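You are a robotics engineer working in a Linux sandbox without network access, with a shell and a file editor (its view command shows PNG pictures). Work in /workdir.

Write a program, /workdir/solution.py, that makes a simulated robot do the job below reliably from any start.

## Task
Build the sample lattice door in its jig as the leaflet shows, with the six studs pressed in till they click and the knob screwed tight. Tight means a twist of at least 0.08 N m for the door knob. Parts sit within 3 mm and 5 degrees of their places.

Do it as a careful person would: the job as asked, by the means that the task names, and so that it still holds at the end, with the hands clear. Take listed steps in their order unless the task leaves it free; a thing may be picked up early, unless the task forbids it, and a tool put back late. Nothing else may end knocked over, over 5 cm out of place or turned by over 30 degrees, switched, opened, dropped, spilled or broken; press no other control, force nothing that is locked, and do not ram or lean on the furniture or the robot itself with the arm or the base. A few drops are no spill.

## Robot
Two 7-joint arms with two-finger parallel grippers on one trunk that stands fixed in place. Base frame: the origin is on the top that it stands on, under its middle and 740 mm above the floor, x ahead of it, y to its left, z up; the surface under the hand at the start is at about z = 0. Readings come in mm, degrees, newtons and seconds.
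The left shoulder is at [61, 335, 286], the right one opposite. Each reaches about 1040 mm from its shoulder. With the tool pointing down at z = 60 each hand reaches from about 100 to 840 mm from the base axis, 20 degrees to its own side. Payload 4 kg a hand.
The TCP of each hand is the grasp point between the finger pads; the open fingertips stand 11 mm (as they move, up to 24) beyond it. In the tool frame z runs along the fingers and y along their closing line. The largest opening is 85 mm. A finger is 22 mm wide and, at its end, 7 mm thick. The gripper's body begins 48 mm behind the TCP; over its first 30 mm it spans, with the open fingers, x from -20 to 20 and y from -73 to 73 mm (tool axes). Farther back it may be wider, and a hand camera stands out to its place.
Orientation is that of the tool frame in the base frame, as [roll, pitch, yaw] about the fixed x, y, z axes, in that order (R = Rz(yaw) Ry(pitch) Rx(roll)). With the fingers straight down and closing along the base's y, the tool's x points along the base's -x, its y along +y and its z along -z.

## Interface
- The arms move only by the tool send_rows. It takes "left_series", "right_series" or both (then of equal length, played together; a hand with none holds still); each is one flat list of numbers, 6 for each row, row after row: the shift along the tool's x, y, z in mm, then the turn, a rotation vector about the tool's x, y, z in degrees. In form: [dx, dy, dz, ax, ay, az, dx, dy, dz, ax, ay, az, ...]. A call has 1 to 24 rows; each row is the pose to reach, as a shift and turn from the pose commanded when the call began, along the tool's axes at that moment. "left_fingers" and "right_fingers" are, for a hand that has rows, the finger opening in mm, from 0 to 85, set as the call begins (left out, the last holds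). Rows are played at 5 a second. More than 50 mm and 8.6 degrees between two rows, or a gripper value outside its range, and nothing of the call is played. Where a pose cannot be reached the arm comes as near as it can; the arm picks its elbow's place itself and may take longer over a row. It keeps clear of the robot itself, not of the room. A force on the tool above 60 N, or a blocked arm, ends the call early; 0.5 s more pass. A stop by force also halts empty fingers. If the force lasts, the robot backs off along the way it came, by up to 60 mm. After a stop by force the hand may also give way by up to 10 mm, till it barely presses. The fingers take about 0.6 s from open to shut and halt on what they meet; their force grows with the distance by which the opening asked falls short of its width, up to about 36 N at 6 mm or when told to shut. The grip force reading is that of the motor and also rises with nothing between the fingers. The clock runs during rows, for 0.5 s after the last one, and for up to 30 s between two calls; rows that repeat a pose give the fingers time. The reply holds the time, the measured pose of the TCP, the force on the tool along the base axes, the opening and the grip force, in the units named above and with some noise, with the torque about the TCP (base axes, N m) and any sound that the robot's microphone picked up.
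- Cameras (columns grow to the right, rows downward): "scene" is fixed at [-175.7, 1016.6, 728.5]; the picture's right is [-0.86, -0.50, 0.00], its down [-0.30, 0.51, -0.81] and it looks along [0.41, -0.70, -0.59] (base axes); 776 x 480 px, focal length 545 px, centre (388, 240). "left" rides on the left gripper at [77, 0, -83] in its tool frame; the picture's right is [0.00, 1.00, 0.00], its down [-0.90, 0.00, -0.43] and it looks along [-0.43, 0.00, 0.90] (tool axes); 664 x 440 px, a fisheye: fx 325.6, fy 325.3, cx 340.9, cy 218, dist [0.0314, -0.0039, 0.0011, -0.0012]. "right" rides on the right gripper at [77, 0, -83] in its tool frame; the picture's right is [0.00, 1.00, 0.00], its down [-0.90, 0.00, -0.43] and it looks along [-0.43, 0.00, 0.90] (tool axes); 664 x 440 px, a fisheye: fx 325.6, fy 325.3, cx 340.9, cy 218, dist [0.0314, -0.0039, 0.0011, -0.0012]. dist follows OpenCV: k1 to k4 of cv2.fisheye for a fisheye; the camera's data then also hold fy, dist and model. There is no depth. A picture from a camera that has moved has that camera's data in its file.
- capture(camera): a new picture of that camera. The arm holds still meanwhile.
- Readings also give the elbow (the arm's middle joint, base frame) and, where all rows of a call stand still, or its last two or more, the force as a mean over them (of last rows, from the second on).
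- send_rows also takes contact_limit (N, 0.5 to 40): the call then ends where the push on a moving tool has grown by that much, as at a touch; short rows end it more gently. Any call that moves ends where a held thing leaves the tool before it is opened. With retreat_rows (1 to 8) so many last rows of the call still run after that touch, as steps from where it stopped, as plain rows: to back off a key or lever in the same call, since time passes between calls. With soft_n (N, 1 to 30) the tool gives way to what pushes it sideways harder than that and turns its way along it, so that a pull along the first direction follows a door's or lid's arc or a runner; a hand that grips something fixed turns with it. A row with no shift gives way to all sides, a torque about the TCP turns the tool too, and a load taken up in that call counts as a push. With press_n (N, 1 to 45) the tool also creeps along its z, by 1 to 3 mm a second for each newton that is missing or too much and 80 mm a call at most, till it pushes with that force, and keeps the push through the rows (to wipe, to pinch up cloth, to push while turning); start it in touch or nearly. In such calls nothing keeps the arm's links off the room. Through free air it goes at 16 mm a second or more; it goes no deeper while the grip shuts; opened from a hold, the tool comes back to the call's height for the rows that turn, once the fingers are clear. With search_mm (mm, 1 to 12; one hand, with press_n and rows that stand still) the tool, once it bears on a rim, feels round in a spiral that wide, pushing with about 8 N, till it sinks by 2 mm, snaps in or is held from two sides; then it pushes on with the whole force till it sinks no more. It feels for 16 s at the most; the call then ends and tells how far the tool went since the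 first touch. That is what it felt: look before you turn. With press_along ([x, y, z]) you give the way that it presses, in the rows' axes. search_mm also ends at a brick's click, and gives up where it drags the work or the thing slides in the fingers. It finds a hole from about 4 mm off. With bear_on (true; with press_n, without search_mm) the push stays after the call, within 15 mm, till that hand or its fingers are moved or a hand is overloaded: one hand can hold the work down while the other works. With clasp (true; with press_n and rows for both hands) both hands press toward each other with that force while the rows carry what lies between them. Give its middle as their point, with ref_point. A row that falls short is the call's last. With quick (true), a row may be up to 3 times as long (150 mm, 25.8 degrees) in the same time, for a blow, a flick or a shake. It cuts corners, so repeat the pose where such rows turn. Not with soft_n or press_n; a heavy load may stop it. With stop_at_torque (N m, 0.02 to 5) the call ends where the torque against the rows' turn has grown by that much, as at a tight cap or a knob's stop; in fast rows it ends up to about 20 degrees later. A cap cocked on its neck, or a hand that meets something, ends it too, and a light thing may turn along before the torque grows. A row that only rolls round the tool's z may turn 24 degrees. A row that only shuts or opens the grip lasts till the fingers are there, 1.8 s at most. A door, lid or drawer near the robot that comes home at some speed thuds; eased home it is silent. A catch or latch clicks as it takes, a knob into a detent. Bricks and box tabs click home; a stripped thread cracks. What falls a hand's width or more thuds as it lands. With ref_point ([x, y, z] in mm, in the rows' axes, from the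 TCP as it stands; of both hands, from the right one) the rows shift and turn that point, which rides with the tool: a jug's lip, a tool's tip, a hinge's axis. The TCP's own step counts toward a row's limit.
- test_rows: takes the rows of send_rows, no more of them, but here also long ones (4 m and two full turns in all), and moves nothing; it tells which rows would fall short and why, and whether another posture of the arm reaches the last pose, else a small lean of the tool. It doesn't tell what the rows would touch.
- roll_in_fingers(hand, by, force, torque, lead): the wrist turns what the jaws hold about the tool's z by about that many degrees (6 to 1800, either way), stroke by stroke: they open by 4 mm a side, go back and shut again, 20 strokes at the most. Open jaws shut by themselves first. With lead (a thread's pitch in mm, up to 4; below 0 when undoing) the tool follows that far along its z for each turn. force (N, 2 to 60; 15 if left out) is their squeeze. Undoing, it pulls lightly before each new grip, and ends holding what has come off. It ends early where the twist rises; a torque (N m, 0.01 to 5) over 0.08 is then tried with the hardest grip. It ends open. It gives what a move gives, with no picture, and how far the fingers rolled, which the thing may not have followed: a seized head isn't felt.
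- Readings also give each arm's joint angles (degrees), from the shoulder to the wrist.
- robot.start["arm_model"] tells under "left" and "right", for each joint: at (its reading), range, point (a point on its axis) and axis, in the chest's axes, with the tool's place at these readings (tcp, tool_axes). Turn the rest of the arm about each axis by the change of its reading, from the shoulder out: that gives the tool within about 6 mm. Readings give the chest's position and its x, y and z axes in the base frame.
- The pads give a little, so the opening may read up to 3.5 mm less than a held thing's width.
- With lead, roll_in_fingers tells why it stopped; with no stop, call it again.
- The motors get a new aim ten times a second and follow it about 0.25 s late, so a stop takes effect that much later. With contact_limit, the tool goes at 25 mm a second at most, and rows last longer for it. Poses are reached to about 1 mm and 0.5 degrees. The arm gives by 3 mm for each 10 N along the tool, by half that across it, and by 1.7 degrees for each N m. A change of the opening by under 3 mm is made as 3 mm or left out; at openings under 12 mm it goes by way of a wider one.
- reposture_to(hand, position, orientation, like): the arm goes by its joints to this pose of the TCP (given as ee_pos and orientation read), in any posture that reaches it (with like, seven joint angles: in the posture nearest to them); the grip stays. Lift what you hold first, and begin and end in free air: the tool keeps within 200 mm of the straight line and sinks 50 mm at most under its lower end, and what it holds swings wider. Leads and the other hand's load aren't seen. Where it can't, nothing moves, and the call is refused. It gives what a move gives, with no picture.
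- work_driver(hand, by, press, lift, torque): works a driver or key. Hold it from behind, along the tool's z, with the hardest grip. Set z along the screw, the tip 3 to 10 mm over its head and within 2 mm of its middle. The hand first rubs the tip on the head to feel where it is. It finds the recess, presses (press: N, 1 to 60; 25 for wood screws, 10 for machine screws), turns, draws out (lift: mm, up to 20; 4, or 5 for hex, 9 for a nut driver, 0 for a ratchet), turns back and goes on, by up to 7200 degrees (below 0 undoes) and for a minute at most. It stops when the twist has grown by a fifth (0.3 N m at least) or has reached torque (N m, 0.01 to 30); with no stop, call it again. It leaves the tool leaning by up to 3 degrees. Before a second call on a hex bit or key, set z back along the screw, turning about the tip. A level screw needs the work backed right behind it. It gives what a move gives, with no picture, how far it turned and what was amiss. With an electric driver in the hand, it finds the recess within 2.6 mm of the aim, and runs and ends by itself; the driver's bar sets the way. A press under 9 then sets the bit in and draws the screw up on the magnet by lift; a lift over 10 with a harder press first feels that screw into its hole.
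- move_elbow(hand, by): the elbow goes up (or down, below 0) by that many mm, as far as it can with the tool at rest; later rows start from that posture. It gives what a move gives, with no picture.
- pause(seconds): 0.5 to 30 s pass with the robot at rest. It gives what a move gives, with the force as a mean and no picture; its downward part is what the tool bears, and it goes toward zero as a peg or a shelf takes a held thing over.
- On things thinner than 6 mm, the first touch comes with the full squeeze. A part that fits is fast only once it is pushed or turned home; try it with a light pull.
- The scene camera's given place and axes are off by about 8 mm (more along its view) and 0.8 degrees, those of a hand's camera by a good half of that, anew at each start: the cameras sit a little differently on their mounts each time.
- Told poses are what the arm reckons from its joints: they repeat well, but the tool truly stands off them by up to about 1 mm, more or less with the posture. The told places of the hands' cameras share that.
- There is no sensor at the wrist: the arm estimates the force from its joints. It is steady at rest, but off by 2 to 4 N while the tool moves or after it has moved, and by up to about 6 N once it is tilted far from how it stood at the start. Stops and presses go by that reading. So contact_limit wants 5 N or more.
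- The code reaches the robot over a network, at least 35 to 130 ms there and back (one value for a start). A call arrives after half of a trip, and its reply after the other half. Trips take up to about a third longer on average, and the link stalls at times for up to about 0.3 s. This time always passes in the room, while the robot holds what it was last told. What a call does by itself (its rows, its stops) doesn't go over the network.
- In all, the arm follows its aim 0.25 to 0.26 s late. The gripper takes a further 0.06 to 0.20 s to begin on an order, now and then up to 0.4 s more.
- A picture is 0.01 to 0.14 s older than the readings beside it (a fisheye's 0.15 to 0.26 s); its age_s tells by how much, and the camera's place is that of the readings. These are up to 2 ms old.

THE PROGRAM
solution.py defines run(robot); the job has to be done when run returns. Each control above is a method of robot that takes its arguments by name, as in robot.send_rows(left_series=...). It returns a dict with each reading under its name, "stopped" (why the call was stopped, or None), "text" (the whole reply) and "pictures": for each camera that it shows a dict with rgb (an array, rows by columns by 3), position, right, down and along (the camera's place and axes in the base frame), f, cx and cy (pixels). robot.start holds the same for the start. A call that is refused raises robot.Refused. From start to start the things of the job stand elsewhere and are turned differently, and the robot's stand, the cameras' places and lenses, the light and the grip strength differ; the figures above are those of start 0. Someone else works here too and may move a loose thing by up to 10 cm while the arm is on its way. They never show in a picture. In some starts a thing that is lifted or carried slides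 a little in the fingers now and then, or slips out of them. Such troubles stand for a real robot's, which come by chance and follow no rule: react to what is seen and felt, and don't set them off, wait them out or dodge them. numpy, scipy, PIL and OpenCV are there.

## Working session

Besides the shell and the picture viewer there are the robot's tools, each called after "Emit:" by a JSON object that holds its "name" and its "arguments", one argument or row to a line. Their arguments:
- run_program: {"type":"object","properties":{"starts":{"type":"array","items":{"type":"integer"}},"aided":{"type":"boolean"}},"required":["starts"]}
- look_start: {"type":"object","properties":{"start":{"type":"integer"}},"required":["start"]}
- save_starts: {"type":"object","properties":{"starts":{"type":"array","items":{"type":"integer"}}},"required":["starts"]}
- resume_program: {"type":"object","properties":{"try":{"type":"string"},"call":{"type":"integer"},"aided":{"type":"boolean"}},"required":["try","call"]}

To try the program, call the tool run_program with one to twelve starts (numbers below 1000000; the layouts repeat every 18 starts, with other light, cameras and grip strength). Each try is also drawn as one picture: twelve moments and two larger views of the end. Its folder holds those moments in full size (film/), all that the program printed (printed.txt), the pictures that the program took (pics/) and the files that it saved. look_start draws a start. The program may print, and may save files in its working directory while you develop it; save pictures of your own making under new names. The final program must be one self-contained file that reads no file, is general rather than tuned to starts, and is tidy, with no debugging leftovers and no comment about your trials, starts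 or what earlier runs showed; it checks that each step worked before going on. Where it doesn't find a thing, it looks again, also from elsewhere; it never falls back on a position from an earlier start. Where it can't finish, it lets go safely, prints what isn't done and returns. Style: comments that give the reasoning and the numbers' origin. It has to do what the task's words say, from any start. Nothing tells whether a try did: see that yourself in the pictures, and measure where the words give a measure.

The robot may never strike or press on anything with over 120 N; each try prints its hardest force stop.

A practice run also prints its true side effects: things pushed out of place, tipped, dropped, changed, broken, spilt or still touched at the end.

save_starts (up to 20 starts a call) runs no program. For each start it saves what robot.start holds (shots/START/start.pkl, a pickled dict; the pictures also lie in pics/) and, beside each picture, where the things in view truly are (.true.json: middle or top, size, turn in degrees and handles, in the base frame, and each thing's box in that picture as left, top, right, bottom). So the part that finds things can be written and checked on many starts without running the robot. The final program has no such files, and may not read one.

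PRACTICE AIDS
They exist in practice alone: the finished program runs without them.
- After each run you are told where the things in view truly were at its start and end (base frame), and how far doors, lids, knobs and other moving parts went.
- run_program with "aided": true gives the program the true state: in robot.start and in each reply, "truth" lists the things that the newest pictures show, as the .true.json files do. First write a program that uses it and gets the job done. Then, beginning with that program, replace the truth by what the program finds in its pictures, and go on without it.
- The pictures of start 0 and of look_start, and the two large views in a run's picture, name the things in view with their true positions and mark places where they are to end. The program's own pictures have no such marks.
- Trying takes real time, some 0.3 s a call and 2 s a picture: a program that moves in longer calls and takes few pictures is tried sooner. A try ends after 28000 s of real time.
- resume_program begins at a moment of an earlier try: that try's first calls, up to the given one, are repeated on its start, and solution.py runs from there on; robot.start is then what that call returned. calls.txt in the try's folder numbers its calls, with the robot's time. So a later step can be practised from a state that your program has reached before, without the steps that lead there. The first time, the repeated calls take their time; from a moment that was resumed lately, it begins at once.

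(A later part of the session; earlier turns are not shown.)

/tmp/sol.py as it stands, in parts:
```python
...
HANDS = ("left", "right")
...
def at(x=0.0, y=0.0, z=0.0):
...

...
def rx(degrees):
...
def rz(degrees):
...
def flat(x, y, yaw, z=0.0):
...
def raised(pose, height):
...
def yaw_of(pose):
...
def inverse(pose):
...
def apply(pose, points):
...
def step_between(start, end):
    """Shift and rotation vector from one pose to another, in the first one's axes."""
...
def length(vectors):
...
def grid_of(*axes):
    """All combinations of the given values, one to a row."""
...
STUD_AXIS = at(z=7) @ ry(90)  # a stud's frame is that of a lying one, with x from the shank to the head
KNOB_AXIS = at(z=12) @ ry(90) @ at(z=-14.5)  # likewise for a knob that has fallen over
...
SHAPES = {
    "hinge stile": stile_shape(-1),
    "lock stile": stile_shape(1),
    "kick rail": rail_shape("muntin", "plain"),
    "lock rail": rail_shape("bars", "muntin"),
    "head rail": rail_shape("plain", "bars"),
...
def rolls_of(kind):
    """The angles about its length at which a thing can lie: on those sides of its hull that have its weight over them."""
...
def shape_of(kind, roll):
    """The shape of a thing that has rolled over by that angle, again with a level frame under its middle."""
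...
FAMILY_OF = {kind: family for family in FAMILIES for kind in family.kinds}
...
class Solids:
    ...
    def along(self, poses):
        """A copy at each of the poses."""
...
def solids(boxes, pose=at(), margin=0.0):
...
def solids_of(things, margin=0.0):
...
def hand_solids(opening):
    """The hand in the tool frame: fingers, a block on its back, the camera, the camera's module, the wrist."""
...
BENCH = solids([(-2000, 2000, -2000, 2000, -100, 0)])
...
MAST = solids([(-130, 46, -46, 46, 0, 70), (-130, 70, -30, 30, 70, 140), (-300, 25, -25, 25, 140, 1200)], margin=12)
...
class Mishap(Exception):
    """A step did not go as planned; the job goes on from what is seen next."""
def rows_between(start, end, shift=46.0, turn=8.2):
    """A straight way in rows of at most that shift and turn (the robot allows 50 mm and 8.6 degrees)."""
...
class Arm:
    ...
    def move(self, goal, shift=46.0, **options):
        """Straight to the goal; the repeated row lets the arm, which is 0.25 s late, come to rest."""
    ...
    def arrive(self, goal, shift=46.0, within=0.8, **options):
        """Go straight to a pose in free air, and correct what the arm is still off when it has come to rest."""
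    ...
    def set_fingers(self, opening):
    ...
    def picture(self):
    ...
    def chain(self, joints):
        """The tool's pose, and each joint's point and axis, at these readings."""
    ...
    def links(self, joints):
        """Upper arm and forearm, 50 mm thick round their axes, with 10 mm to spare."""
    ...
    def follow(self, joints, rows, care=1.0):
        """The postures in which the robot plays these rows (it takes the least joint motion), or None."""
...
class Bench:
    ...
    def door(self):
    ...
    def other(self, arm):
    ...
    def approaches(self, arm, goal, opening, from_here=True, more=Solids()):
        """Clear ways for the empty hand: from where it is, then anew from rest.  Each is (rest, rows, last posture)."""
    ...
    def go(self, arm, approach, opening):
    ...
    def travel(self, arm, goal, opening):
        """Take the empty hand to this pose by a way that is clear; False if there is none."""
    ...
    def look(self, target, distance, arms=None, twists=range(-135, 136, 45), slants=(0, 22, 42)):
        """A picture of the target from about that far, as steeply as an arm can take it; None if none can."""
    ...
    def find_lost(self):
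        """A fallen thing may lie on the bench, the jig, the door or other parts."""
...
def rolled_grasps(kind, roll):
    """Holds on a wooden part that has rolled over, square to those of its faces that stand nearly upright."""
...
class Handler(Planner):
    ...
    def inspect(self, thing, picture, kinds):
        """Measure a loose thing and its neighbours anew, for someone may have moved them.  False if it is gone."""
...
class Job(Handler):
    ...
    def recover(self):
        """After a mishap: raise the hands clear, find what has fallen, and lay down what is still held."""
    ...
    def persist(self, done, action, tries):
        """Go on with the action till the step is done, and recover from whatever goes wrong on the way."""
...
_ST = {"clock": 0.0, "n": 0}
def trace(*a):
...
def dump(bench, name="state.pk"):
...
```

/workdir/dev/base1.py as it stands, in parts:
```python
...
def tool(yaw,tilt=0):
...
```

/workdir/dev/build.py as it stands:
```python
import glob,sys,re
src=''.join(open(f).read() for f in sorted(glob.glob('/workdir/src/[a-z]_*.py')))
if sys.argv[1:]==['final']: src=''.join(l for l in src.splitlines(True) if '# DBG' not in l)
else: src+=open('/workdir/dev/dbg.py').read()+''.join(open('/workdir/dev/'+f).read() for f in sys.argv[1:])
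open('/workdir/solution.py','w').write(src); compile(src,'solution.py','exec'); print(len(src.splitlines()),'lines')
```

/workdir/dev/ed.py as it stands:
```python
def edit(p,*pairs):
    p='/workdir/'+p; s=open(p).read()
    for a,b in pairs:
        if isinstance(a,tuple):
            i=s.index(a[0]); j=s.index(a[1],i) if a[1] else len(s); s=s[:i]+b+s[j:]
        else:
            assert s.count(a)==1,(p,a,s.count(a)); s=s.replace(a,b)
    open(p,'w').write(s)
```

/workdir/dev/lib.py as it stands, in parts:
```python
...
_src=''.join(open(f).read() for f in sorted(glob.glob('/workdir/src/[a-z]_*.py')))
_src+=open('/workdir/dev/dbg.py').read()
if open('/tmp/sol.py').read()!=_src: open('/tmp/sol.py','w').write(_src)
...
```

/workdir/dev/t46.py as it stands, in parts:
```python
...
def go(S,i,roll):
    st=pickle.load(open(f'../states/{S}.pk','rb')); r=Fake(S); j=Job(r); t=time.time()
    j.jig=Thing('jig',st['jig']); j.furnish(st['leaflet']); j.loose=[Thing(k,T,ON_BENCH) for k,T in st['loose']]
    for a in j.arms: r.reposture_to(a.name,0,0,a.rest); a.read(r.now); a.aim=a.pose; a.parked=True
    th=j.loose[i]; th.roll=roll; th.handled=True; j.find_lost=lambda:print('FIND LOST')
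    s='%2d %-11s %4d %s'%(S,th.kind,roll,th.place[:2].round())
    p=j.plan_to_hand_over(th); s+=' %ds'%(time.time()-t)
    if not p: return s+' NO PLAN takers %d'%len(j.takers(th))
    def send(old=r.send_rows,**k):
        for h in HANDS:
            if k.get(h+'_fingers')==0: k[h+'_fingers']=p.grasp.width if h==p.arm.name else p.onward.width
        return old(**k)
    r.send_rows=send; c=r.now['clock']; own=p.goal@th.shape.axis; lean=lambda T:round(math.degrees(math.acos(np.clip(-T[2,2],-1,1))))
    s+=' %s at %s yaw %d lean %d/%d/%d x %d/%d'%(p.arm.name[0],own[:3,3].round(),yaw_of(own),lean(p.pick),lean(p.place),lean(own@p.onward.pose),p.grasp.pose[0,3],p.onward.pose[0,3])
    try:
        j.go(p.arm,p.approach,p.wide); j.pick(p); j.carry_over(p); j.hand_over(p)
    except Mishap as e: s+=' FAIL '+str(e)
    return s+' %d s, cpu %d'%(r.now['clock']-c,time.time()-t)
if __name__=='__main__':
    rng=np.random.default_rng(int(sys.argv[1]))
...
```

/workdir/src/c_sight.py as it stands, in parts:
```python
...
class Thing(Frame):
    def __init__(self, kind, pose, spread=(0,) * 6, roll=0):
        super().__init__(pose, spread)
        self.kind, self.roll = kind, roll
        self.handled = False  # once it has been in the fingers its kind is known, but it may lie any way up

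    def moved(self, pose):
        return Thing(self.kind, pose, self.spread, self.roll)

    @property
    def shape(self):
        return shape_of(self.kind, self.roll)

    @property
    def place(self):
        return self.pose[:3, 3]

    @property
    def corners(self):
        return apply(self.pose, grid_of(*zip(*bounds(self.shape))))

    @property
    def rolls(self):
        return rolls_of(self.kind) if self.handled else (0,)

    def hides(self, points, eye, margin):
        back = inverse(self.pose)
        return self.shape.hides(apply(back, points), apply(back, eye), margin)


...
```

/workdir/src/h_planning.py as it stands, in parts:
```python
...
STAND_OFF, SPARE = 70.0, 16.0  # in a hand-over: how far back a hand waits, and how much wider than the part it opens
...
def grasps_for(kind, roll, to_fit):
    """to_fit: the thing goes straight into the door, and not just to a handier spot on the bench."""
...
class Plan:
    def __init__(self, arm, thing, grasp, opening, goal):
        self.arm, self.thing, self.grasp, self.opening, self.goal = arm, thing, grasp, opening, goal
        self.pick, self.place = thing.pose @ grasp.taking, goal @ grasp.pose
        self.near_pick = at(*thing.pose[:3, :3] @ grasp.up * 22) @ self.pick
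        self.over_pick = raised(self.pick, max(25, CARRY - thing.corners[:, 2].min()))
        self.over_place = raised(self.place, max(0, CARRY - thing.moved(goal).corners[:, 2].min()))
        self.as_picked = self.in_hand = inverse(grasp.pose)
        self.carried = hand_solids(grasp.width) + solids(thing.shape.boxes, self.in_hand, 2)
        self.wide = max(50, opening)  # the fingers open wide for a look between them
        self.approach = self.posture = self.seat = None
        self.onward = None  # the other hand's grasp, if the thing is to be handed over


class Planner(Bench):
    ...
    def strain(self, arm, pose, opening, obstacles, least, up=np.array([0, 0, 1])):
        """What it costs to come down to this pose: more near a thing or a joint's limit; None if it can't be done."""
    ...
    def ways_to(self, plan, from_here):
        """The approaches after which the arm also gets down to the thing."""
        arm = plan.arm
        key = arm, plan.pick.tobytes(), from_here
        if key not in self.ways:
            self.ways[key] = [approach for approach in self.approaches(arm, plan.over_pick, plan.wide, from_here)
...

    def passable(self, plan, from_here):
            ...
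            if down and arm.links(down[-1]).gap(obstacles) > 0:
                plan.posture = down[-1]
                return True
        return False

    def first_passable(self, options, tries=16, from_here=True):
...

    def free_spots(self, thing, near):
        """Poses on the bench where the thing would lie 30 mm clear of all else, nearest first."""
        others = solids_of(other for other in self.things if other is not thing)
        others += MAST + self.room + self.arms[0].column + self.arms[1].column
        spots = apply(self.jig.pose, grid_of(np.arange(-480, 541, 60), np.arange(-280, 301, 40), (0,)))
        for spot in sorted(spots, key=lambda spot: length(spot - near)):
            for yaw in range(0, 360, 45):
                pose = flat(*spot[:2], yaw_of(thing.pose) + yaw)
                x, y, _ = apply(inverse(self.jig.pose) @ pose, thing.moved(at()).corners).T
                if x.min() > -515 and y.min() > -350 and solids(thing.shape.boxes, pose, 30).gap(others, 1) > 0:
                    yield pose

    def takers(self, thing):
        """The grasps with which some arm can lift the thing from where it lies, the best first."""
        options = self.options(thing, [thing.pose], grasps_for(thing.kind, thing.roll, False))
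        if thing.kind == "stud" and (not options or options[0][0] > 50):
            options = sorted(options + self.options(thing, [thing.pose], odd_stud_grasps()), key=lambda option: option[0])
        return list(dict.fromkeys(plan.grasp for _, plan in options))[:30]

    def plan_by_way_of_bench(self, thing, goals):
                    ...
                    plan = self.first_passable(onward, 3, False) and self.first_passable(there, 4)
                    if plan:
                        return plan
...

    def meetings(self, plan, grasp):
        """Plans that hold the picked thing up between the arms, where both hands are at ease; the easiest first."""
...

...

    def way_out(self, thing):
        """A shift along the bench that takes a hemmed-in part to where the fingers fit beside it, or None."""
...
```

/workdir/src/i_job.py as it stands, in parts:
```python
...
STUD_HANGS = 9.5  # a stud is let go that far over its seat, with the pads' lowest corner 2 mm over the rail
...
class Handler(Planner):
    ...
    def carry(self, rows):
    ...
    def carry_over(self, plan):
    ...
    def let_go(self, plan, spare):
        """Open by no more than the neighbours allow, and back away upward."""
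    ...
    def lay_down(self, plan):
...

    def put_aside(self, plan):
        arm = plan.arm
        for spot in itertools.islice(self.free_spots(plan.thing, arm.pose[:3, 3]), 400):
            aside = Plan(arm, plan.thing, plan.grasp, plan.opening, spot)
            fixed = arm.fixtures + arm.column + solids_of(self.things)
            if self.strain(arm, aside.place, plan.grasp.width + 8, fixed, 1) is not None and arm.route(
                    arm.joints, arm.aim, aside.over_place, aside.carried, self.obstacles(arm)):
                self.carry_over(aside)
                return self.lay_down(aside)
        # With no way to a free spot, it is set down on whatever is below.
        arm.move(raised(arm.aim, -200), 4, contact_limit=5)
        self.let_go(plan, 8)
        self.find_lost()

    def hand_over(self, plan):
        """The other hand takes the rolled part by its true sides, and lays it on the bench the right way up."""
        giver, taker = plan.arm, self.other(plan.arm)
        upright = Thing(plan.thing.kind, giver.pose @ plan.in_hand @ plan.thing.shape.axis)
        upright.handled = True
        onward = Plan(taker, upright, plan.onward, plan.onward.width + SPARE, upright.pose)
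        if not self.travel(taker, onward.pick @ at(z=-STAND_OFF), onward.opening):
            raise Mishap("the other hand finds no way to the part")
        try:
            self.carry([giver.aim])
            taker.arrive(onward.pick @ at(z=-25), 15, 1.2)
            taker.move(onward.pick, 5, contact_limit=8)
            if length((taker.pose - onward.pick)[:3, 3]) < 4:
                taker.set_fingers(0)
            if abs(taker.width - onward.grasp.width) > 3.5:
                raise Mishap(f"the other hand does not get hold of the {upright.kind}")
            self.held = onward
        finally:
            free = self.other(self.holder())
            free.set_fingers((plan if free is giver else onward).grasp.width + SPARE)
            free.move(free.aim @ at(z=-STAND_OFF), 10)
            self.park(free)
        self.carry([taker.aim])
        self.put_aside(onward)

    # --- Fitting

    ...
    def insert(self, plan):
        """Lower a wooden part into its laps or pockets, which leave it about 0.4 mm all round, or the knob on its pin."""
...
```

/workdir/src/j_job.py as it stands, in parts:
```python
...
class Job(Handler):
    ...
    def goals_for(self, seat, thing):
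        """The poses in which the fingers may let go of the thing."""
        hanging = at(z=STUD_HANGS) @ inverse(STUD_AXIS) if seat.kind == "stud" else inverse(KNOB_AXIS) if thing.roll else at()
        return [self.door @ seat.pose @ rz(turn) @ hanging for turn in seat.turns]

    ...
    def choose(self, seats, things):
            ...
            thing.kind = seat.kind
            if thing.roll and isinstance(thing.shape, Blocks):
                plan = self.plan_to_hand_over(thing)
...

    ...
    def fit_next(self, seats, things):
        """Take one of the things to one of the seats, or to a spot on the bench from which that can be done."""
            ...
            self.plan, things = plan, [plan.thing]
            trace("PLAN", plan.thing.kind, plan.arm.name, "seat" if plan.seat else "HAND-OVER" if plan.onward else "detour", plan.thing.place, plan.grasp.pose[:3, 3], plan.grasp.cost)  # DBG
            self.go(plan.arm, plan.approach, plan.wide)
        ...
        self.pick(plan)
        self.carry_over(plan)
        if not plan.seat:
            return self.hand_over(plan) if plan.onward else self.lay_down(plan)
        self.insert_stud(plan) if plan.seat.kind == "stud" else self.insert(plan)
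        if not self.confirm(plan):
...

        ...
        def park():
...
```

```bash
cd /workdir && cat > /tmp/e4.py <<'EOF'
import sys; sys.path.insert(0,'/workdir/dev')
from ed import edit
edit('src/h_planning.py',
('''        self.approach = self.posture = self.seat = None
        self.onward = None  # the other hand's grasp, if the thing is to be handed over
''','''        self.approach = self.seat = None
'''),
('''                plan.posture = down[-1]
''',''),
(('    def free_spots','    def takers'),'''    def free_spots(self, thing, near):
        """Poses on the bench where the thing would lie 30 mm clear of all else, nearest first; then those with 14 mm."""
        others = solids_of(other for other in self.things if other is not thing)
        others += MAST + self.room + self.arms[0].column + self.arms[1].column
        spots = apply(self.jig.pose, grid_of(np.arange(-480, 541, 60), np.arange(-280, 301, 20), (0,)))
        tight = []
        for spot, yaw in itertools.product(sorted(spots, key=lambda spot: length(spot - near)), range(0, 360, 45)):
            pose = flat(*spot[:2], yaw_of(self.jig.pose) + yaw)
            x, y, _ = apply(inverse(self.jig.pose) @ pose, thing.moved(at()).corners).T
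            gap = solids(thing.shape.boxes, pose).gap(others, 31) if x.min() > -515 and y.min() > -350 else 0
            if gap > 30:
                yield pose
            elif gap > 14:
                tight.append(pose)
        yield from tight

'''),
(('    def meetings','    def way_out'),'''    def plan_to_lay_down(self, plan, goals=()):
        """A plan that takes the held thing to a free spot; with goals, to one from which it can go on to them.  Or None."""
        arm, thing = plan.arm, plan.thing
        fixed, obstacles = arm.fixtures + arm.column + solids_of(self.things), self.obstacles(arm)
        plans = (Plan(arm, thing, plan.grasp, plan.opening, spot) for spot in self.free_spots(thing, arm.pose[:3, 3])
                 if self.strain(arm, spot @ plan.grasp.pose, plan.grasp.width + 8, fixed, 1) is not None
                 and (not goals or self.options(thing.moved(spot), goals, grasps_for(thing.kind, 0, True)[:44])))
        for aside in itertools.islice(plans, 60):
            route = arm.route(arm.joints, arm.aim, aside.over_place, aside.carried, obstacles)
            if route and arm.follow(route[1], rows_between(aside.over_place, aside.place)):
                return aside
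        return None

    def meetings(self, plan, grasp):
        """Poses between the arms for the held part's upright frame, with both hands at ease; the easiest first."""
        arms, options = (plan.arm, self.other(plan.arm)), []
        for roll, yaw in itertools.product(range(0, 360, 15), range(0, 360, 30)):
            turn = rz(yaw) @ rx(roll)
            tools = turn @ inverse(plan.thing.shape.axis) @ plan.grasp.pose, turn @ grasp.pose
            # Neither hand points upward.  Lying level, a hand needs 130 mm to pass over the door.
            for spot in grid_of((300, 380, 460, 540), (-120, 0, 120), (130, 190)) if max(tool[2, 2] for tool in tools) < 0.1 else ():
                ease = min(arm.ease(at(*spot) @ tool @ at(z=-away)) for arm, tool in zip(arms, tools) for away in (0, STAND_OFF))
                if ease > 12:
                    turning = length(step_between(plan.arm.pose, tools[0])[3:])
                    options.append((spot[2] / 5 + max(0, 35 - ease) + turning / 8, at(*spot) @ turn))
        return [pose for _, pose in sorted(options, key=lambda option: option[0])]

    def plan_to_hand_over(self, plan):
        """A plan that holds the part up for the other hand, and that hand's plan to take it by its true sides; or None."""
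        giver, taker, thing = plan.arm, self.other(plan.arm), plan.thing
        obstacles, back = self.obstacles(giver), inverse(thing.shape.axis)

        def sweep(grasp):
            return hand_solids(grasp.width + SPARE).along([grasp.pose @ at(z=-away) for away in (0, 30, STAND_OFF)])

        giving = sweep(plan.grasp).along(back)
        grasps = (grasp for grasp in sorted(grasps_for(thing.kind, 0, True), key=lambda grasp: grasp.cost)
                  if giving.gap(sweep(grasp)) > 5)
        for grasp in itertools.islice(grasps, 12):
            both = giving + sweep(grasp) + solids(SHAPES[thing.kind].boxes)
            clear = (pose for pose in self.meetings(plan, grasp) if both.along(pose).gap(obstacles + giver.column) > 5)
            for pose in itertools.islice(clear, 0, 36, 3):
                holding = Plan(giver, thing, plan.grasp, plan.opening, pose @ back)
                taking = Plan(taker, Thing(thing.kind, pose), grasp, grasp.width + SPARE, pose)
                route, waiting = giver.route(giver.joints, giver.aim, holding.place, plan.carried, obstacles), taking.pick @ at(z=-STAND_OFF)
                there = route and giver.links(route[1]) + plan.carried.along(holding.place)
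                approach = route and next(self.approaches(taker, waiting, taking.opening, False, there), None)
                if approach and taker.follow(approach[2], rows_between(waiting, taking.pick)):
                    return holding, taking
        return None

'''))
edit('src/i_job.py',
(('    def put_aside','    # --- Fitting'),'''    def put_aside(self, plan):
        aside = self.plan_to_lay_down(plan)
        if aside:
            return self.lay_down(aside)
        # With no way to a free spot, it is set down on whatever is below.
        plan.arm.move(raised(plan.arm.aim, -200), 4, contact_limit=5)
        self.let_go(plan, 8)
        self.find_lost()

    def hand_over(self, holding, taking):
        giver, taker, thing = holding.arm, taking.arm, taking.thing
        self.carry_over(holding)
        thing.pose, thing.handled = giver.pose @ self.held.in_hand @ holding.thing.shape.axis, True
        grip = thing.pose @ taking.grasp.pose
        if not self.travel(taker, grip @ at(z=-STAND_OFF), taking.opening):
            raise Mishap(f"the other hand finds no way to the {thing.kind}")
        try:
            self.carry([giver.aim])
            taker.arrive(grip @ at(z=-25), 15, 1.2)
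            taker.move(grip, 5, contact_limit=8)
            if length((taker.pose - grip)[:3, 3]) < 4:
                taker.set_fingers(0)
            if abs(taker.width - taking.grasp.width) > 3.5:
                raise Mishap(f"the other hand does not get hold of the {thing.kind}")
            self.held = taking
        finally:
            free = holding if self.held is taking else taking
            free.arm.set_fingers(free.grasp.width + SPARE)
            free.arm.move(free.arm.aim @ at(z=-STAND_OFF), 10)
            self.park(free.arm)
        self.carry([taker.aim])

    def set_upright(self, goals):
        """One hand can't turn a part about its length on the bench, so the other one takes it from it and lays it down.

        If that hand reaches no spot from which the part can go on, it gives it back.
        """
        for _ in range(2):
            plans = self.plan_to_hand_over(self.held)
            if not plans:
                break
            trace("HAND-OVER", plans[1].pick[:3, 3], plans[1].grasp.pose[:3, 3])  # DBG
            self.hand_over(*plans)
            aside = self.plan_to_lay_down(self.held, goals)
            if aside:
                return self.lay_down(aside)
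        raise Mishap(f"there is no way to lay the {self.held.thing.kind} down upright")

'''),
('''        arm = plan.arm
        arm.move(raised(plan.place, 16), 20)''','''        arm = plan.arm
        self.carry_over(plan)
        arm.move(raised(plan.place, 16), 20)'''))
edit('src/j_job.py',
(('            if thing.roll and isinstance(thing.shape, Blocks):','                if plan:'),'''            if thing.overturned:
                plan = self.first_passable(self.options(thing, [thing.pose], grasps_for(thing.kind, thing.roll, False)))
'''),
('"seat" if plan.seat else "HAND-OVER" if plan.onward else "detour"','"seat" if plan.seat else "ROLLED" if plan.thing.overturned else "detour"'),
('''        self.carry_over(plan)
        if not plan.seat:
            return self.hand_over(plan) if plan.onward else self.lay_down(plan)
''','''        if plan.thing.overturned:
            seat = next(seat for seat in seats if seat.kind == plan.thing.kind)
            return self.set_upright(self.goals_for(seat, plan.thing))
        if not plan.seat:
            return self.lay_down(plan)
        self.carry_over(plan)
'''),
('''        hanging = at(z=STUD_HANGS) @ inverse(STUD_AXIS) if seat.kind == "stud" else inverse(KNOB_AXIS) if thing.roll else at()
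''','''        hanging = at(z=STUD_HANGS * (seat.kind == "stud")) @ inverse(thing.shape.axis) if isinstance(thing.shape, Turned) else at()
'''))
edit('src/c_sight.py',('''    @property
    def rolls(self):''','''    @property
    def overturned(self):
        return bool(self.roll) and isinstance(self.shape, Blocks)

    @property
    def rolls(self):'''))
edit('dev/t46.py',
(('    p=j.plan_to_hand_over(th)','if __name__'),'''    seats=[x for x in itertools.chain(*j.steps) if x.kind==th.kind][:1]; j.inspect=lambda *a:True; out=[]
    lean=lambda T:round(math.degrees(math.acos(np.clip(-T[2,2],-1,1))))
    def pick(p,old=j.pick): r.next=p.grasp.width; out.append('pick %s %d x%d'%(p.arm.name[0],lean(p.pick),p.grasp.pose[0,3])); old(p)
    def ho(a,b,old=j.hand_over): r.next=b.grasp.width; out.append('%s yaw %d lean %d/%d x%d'%(b.thing.place.round(),yaw_of(b.thing.pose),lean(a.place),lean(b.pick),b.grasp.pose[0,3])); old(a,b)
    def mr(things): raise Mishap('make room %s'%(j.way_out(th) is not None))
    j.pick=pick; j.hand_over=ho; j.make_room=mr
    def send(old=r.send_rows,**k):
        for h in HANDS:
            if k.get(h+'_fingers')==0: k[h+'_fingers']=r.next
        return old(**k)
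    r.send_rows=send; c=r.now['clock']
    try: j.fit_next(seats,[th]); out.append('-> %s'%j.loose[-1].place[:2].round())
    except Mishap as e: out.append('FAIL '+str(e))
    return s+' '+' | '.join(out)+' %d s, cpu %d'%(r.now['clock']-c,time.time()-t)
'''))
EOF
python3 /tmp/e4.py; cd dev; python3 -c "import lib"; (timeout 500 python3 t46.py 1 14 > /tmp/a.txt 2>&1 & timeout 500 python3 t46.py 2 14 > /tmp/b.txt 2>&1; wait); cat /tmp/a.txt /tmp/b.txt
```

```text
 7 panel       -180 [ 342. -244.] pick l 0 x0 | [460.   0. 190.] yaw 0 lean 90/90 x22 | -> [ 565. -119.] 53 s, cpu 1
 3 short bar     90 [ 309. -390.] pick r 20 x8 | [ 540. -120.  130.] yaw -90 lean 25/75 x-41 | -> [585. 220.] 49 s, cpu 2
17 short bar   -180 [ 327. -453.] pick r 20 x8 | [ 460. -120.  130.] yaw 180 lean 90/90 x41 | -> [185. -71.] 50 s, cpu 2
16 kick rail   -180 [445. 507.] pick l 0 x-20 | [460.   0. 130.] yaw 180 lean 90/90 x20 | -> [145.  80.] 61 s, cpu 4
13 kick rail   -180 [359. 652.] pick l 0 x0 | [460. 120. 130.] yaw 180 lean 90/90 x38 | -> [105. 220.] 58 s, cpu 4
16 panel       -180 [ 298. -350.] pick r 20 x7 | [380. 120. 130.] yaw 0 lean 90/90 x-4 | -> [165. 140.] 52 s, cpu 1
 6 muntin        90 [452. 719.] pick l 0 x0 | [ 460. -120.  130.] yaw 0 lean 60/31 x46 | -> [ 515. -149.] 53 s, cpu 12
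15 hinge stile -180 [482. 754.] pick l 0 x0 | [540.   0. 190.] yaw 180 lean 90/90 x45 | -> [505. -60.] 57 s, cpu 3
 3 short bar    -90 [ 227. -323.] pick l 0 x0 | [ 380. -120.  130.] yaw -90 lean 90/10 x45 | -> [ 324. -320.] 55 s, cpu 27
12 lock rail    -90 [278. 522.] pick l 20 x8 | [ 540. -120.  130.] yaw 59 lean 20/90 x-38 | -> [ 604. -260.] 58 s, cpu 2
12 lock stile   -90 [500.  27.] FAIL make room True 0 s, cpu 0
17 panel       -180 [ 154. -482.] pick r 40 x-14 | [540.   0. 130.] yaw 29 lean 90/90 x4 | -> [165. -11.] 60 s, cpu 3
 5 lock stile   -90 [393. 439.] pick l 0 x25 | [300. 120. 190.] yaw 150 lean 75/18 x-19 | -> [465. 141.] 48 s, cpu 30
13 short bar     90 [276. -54.] pick l 0 x0 | [460.   0. 130.] yaw 0 lean 15/75 x45 | -> [ 505. -200.] 48 s, cpu 2
 8 kick rail     90 [305. 280.] pick r 0 x0 | [ 380. -120.  130.] yaw 150 lean 0/90 x42 | -> [164. -80.] 62 s, cpu 62
14 panel       -180 [ 325. -620.] pick r 0 x-18 | [ 380. -120.  130.] yaw 0 lean 90/90 x4 | -> [ 105. -200.] 49 s, cpu 1
12 panel       -180 [ 162. -126.] pick l 0 x0 | [380. 120. 130.] yaw 0 lean 90/90 x22 | -> [305. -80.] 62 s, cpu 2
15 lock rail   -117 [281. 714.] pick l 27 x0 | [ 540. -120.  130.] yaw -90 lean 90/10 x42 | -> [545. -60.] 59 s, cpu 12
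12 long bar    -180 [437. -74.] pick r 0 x21 | [380.   0. 130.] yaw 180 lean 90/90 x-21 | -> [ 425. -140.] 55 s, cpu 3
 1 short bar     90 [135. 143.] pick r 0 x0 | [380. 120. 130.] yaw 90 lean 60/31 x45 | -> [425.  21.] 53 s, cpu 2
 2 head rail     90 [308. 453.] pick l 20 x8 | [460. 120. 130.] yaw 29 lean 36/60 x-38 | -> [625. -79.] 43 s, cpu 1
 6 kick rail    117 [219. 752.] pick l 33 x8 | [380. 120. 130.] yaw 29 lean 25/75 x-38 | -> [555. -29.] 45 s, cpu 2
16 hinge stile -180 [486. 210.] pick l 0 x0 | [380. 120. 130.] yaw 0 lean 90/90 x45 | [540. 120. 130.] yaw -90 lean 15/47 x-17 | -> [205. 440.] 85 s, cpu 30
13 long bar    -180 [376. -87.] pick r 0 x-21 | [460.   0. 130.] yaw 180 lean 90/90 x21 | -> [ 425. -200.] 51 s, cpu 2
 5 panel       -180 [175. 280.] pick r 0 x18 | [ 380. -120.  190.] yaw 180 lean 90/90 x-4 | -> [445. 141.] 53 s, cpu 2
 1 long bar    -180 [ 537. -113.] pick r 0 x-21 | [460.   0. 190.] yaw 0 lean 90/90 x21 | -> [425. -39.] 45 s, cpu 2
 5 short bar   -180 [-11. 532.] pick l 20 x8 | FAIL there is no way to lay the short bar down upright 9 s, cpu 3
 0 panel       -180 [ 179. -261.] pick l 0 x0 | [380. 120. 130.] yaw 0 lean 90/90 x22 | -> [165.  61.] 55 s, cpu 1
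```

```bash
cd /workdir && cat > /tmp/e5.py <<'EOF'
import sys; sys.path.insert(0,'/workdir/dev')
from ed import edit
edit('src/h_planning.py',
('''            clear = (pose for pose in self.meetings(plan, grasp) if both.along(pose).gap(obstacles + giver.column) > 5)
            for pose in itertools.islice(clear, 0, 36, 3):
''','''            clear = [pose for pose in self.meetings(plan, grasp) if both.along(pose).gap(obstacles + giver.column) > 5]
            # The easiest few are much alike, and may all fail for the same reason.
            for pose in clear[:12:3] + clear[12::1 + len(clear) // 12]:
'''))
EOF
python3 /tmp/e5.py; cd dev; python3 -c "import lib"; (timeout 550 python3 t46.py 3 30 > /tmp/a.txt 2>&1 & (timeout 200 python3 t47.py "[(5,'short bar',(-11,532),-180)]"; timeout 350 python3 t46.py 4 25) > /tmp/b.txt 2>&1; wait); cat /tmp/a.txt /tmp/b.txt | awk '/FAIL|FIND|spots|Error|cpu [2-9][0-9]/ || /\|.*\|.*\|/'; cat /tmp/a.txt /tmp/b.txt | wc -l; head -1 /tmp/b.txt
```

```text
 8 muntin        90 [177. 370.] pick r 20 x36 | [540. 120. 130.] yaw -150 lean 25/75 x-14 | -> [605. 219.] 63 s, cpu 56
10 lock stile    90 [489. 351.] pick l 0 x25 | [540. 120. 130.] yaw 0 lean 30/61 x-19 | -> [484. 160.] 48 s, cpu 25
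17 lock rail     90 [291. 179.] pick r 0 x0 | [380. 120. 130.] yaw 90 lean 60/31 x42 | -> [264. 170.] 52 s, cpu 37
10 long bar     -90 [423. 164.] pick l 0 x-21 | [460. 120. 130.] yaw 180 lean 30/61 x25 | -> [444. 100.] 48 s, cpu 31
 1 short bar    -90 [174. 310.] pick l 40 x16 | [300.   0. 130.] yaw 119 lean 90/0 x-41 | -> [225. -39.] 53 s, cpu 20
 5 short bar   -180 [-11. 532.] pick l 20 x8 | FAIL there is no way to lay the short bar down upright 9 s, cpu 4 {('strain', False): 840, ('strain', True): 360, ('follow', True): 36, ('route', True): 8, ('passable', True): 2, ('follow', False): 32, ('route', False): 6}
 5 lock stile   -90 [393. 439.] pick l 0 x25 | [300. 120. 190.] yaw 150 lean 75/18 x-19 | -> [465. 141.] 48 s, cpu 32
 0 short bar     90 [ 578. -199.] pick r 0 x0 | [ 540. -120.  130.] yaw -120 lean 15/75 x45 | -> [ 605. -179.] 56 s, cpu 22
13 short bar     90 [137. 104.] pick r 0 x0 | [300.   0. 130.] yaw 150 lean 0/90 x45 | -> [185.  40.] 64 s, cpu 68
56
 5 short bar   -180 [-11. 532.] pick l 20 x8 | FAIL there is no way to lay the short bar down upright 9 s, cpu 4 {('strain', False): 840, ('strain', True): 360, ('follow', True): 36, ('route', True): 8, ('passable', True): 2, ('follow', False): 32, ('route', False): 6}
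```

```bash
cd /workdir && cat > /tmp/e5.py <<'EOF'
import sys; sys.path.insert(0,'/workdir/dev')
from ed import edit
edit('src/h_planning.py',
('''both.along(pose).gap(obstacles + giver.column) > 5]''','''both.along(pose).gap(fixed) > 5]'''),
('''        obstacles, back = self.obstacles(giver), inverse(thing.shape.axis)
''','''        obstacles, back = self.obstacles(giver), inverse(thing.shape.axis)
        fixed = BENCH + MAST + self.room + giver.column + taker.column + solids_of(self.things, 7)
'''),
('''            # Neither hand points upward.  Lying level, a hand needs 130 mm to pass over the door.
            for spot in grid_of((300, 380, 460, 540), (-120, 0, 120), (130, 190)) if max(tool[2, 2] for tool in tools) < 0.1 else ():
''','''            for spot in spots if max(tool[2, 2] for tool in tools) < 0.1 else ():
'''),
('''        arms, options = (plan.arm, self.other(plan.arm)), []
''','''        arms, options = (plan.arm, self.other(plan.arm)), []
        # Neither hand is to point upward.  Lying level, a hand needs 130 mm to pass over the door.
        spots = grid_of((300, 380, 460, 540), (-120, 0, 120), (130, 190, 280))
'''))
EOF
python3 /tmp/e5.py; cd dev; timeout 200 python3 t47.py "[(5,'short bar',(-11,532),-180),(5,'long bar',(300,532),-180),(5,'hinge stile',(300,532),-180),(10,'short bar',(0,532),-180)]" | cut -c1-220
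```

```text
 5 short bar   -180 [-11. 532.] pick l 20 x8 | [540. 120. 280.] yaw 180 lean 90/90 x45 | -> [525.  81.] 59 s, cpu 7 {('strain', False): 1003, ('strain', True): 403, ('follow', True): 103, ('route', True): 17, ('passable'
 5 long bar    -180 [308. 319.] pick r 0 x-21 | [460.   0. 280.] yaw 180 lean 90/90 x21 | -> [525.  81.] 56 s, cpu 3 {('strain', False): 815, ('strain', True): 822, ('follow', True): 56, ('route', True): 14, ('passable',
 5 hinge stile -180 [383. 811.] pick l 0 x0 | [380. 120. 280.] yaw 0 lean 90/90 x45 | -> [ 25. 201.] 56 s, cpu 4 {('strain', True): 365, ('strain', False): 1216, ('follow', True): 54, ('route', True): 13, ('passable', Tr
10 short bar   -180 [169. 334.] pick r 20 x8 | [380. 120. 190.] yaw 0 lean 90/90 x41 | -> [584. 160.] 50 s, cpu 1 {('strain', False): 1118, ('strain', True): 306, ('follow', True): 44, ('route', True): 13, ('passable', T
```

```bash
cd /workdir && cat > dev/s_roll.py <<'EOF'

_ST["cap"] = 620
def _roll(job, thing, roll):
    global grasps_for
    kind = thing.kind
    for n in range(2):
        job.ways = {}; plan = job.first_passable(job.options(thing, [thing.pose], grasps_for(kind, 0, True)))
        job.go(plan.arm, plan.approach, plan.wide)
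        if not n and not job.inspect(thing, plan.arm.picture(), list(FAMILY_OF[kind].kinds)): raise Mishap("moved")
    kind = thing.kind; roll = rolls_of(kind)[1:][roll % (len(rolls_of(kind)) - 1)]; trace("TEST", kind, roll)
    job.pick(plan); axis = shape_of(kind, roll).axis; own = {}
    for g in rolled_grasps(kind, roll):
        h = copy.copy(g); h.pose = h.taking = inverse(axis) @ g.pose; own[h] = g
    old = grasps_for; grasps_for = lambda *a: list(own)
    try: plans = job.plan_to_hand_over(job.held)
    finally: grasps_for = old
    trace("HAND-OVER test", plans[1].pick[:3, 3])
    job.hand_over(*plans); g = own[plans[1].grasp]; taker = plans[1].arm
    t = Thing(kind, taker.pose @ inverse(g.pose), roll=roll); t.handled = True
    job.held = Plan(taker, t, g, g.width + 12, t.pose); job.put_aside(job.held)
    if t in job.loose: job.loose.remove(t); job.lost = t; job.find_lost()
def _build(job):
    job.persist(lambda: job.surveyed, job.first_survey, 3); dump(job)
    rng = np.random.default_rng(int(abs(job.robot.start["left_ee_pos"][0] * 10) + abs(job.robot.start["right_ee_pos"][1] * 10)))
    for kind in rng.choice(["lock stile", "lock stile", "hinge stile", "kick rail", "lock rail", "head rail", "muntin", "panel", "long bar", "short bar", "short bar"], 2, False):
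        try: _roll(job, next(t for t in job.loose if t.kind in FAMILY_OF[kind].kinds), int(rng.integers(12)))
        except Exception as e: trace("TEST FAILED", traceback.format_exc()[-300:]); job.recover()
        rolled = lambda: [t for t in job.loose if t.overturned]
        job.persist(lambda: not rolled() and not job.lost, lambda: job.find_lost() if job.lost else job.fit_next([s for s in itertools.chain(*job.steps) if s.kind == rolled()[0].kind], rolled()[:1]), 4)
        t = job.loose[-1]; job.inspect(t, job.look(t.place, 190), [t.kind]); trace("RESULT", t.kind, t.roll)
Job.build = _build
EOF
python3 dev/build.py s_roll.py
```

```text
2531 lines
```

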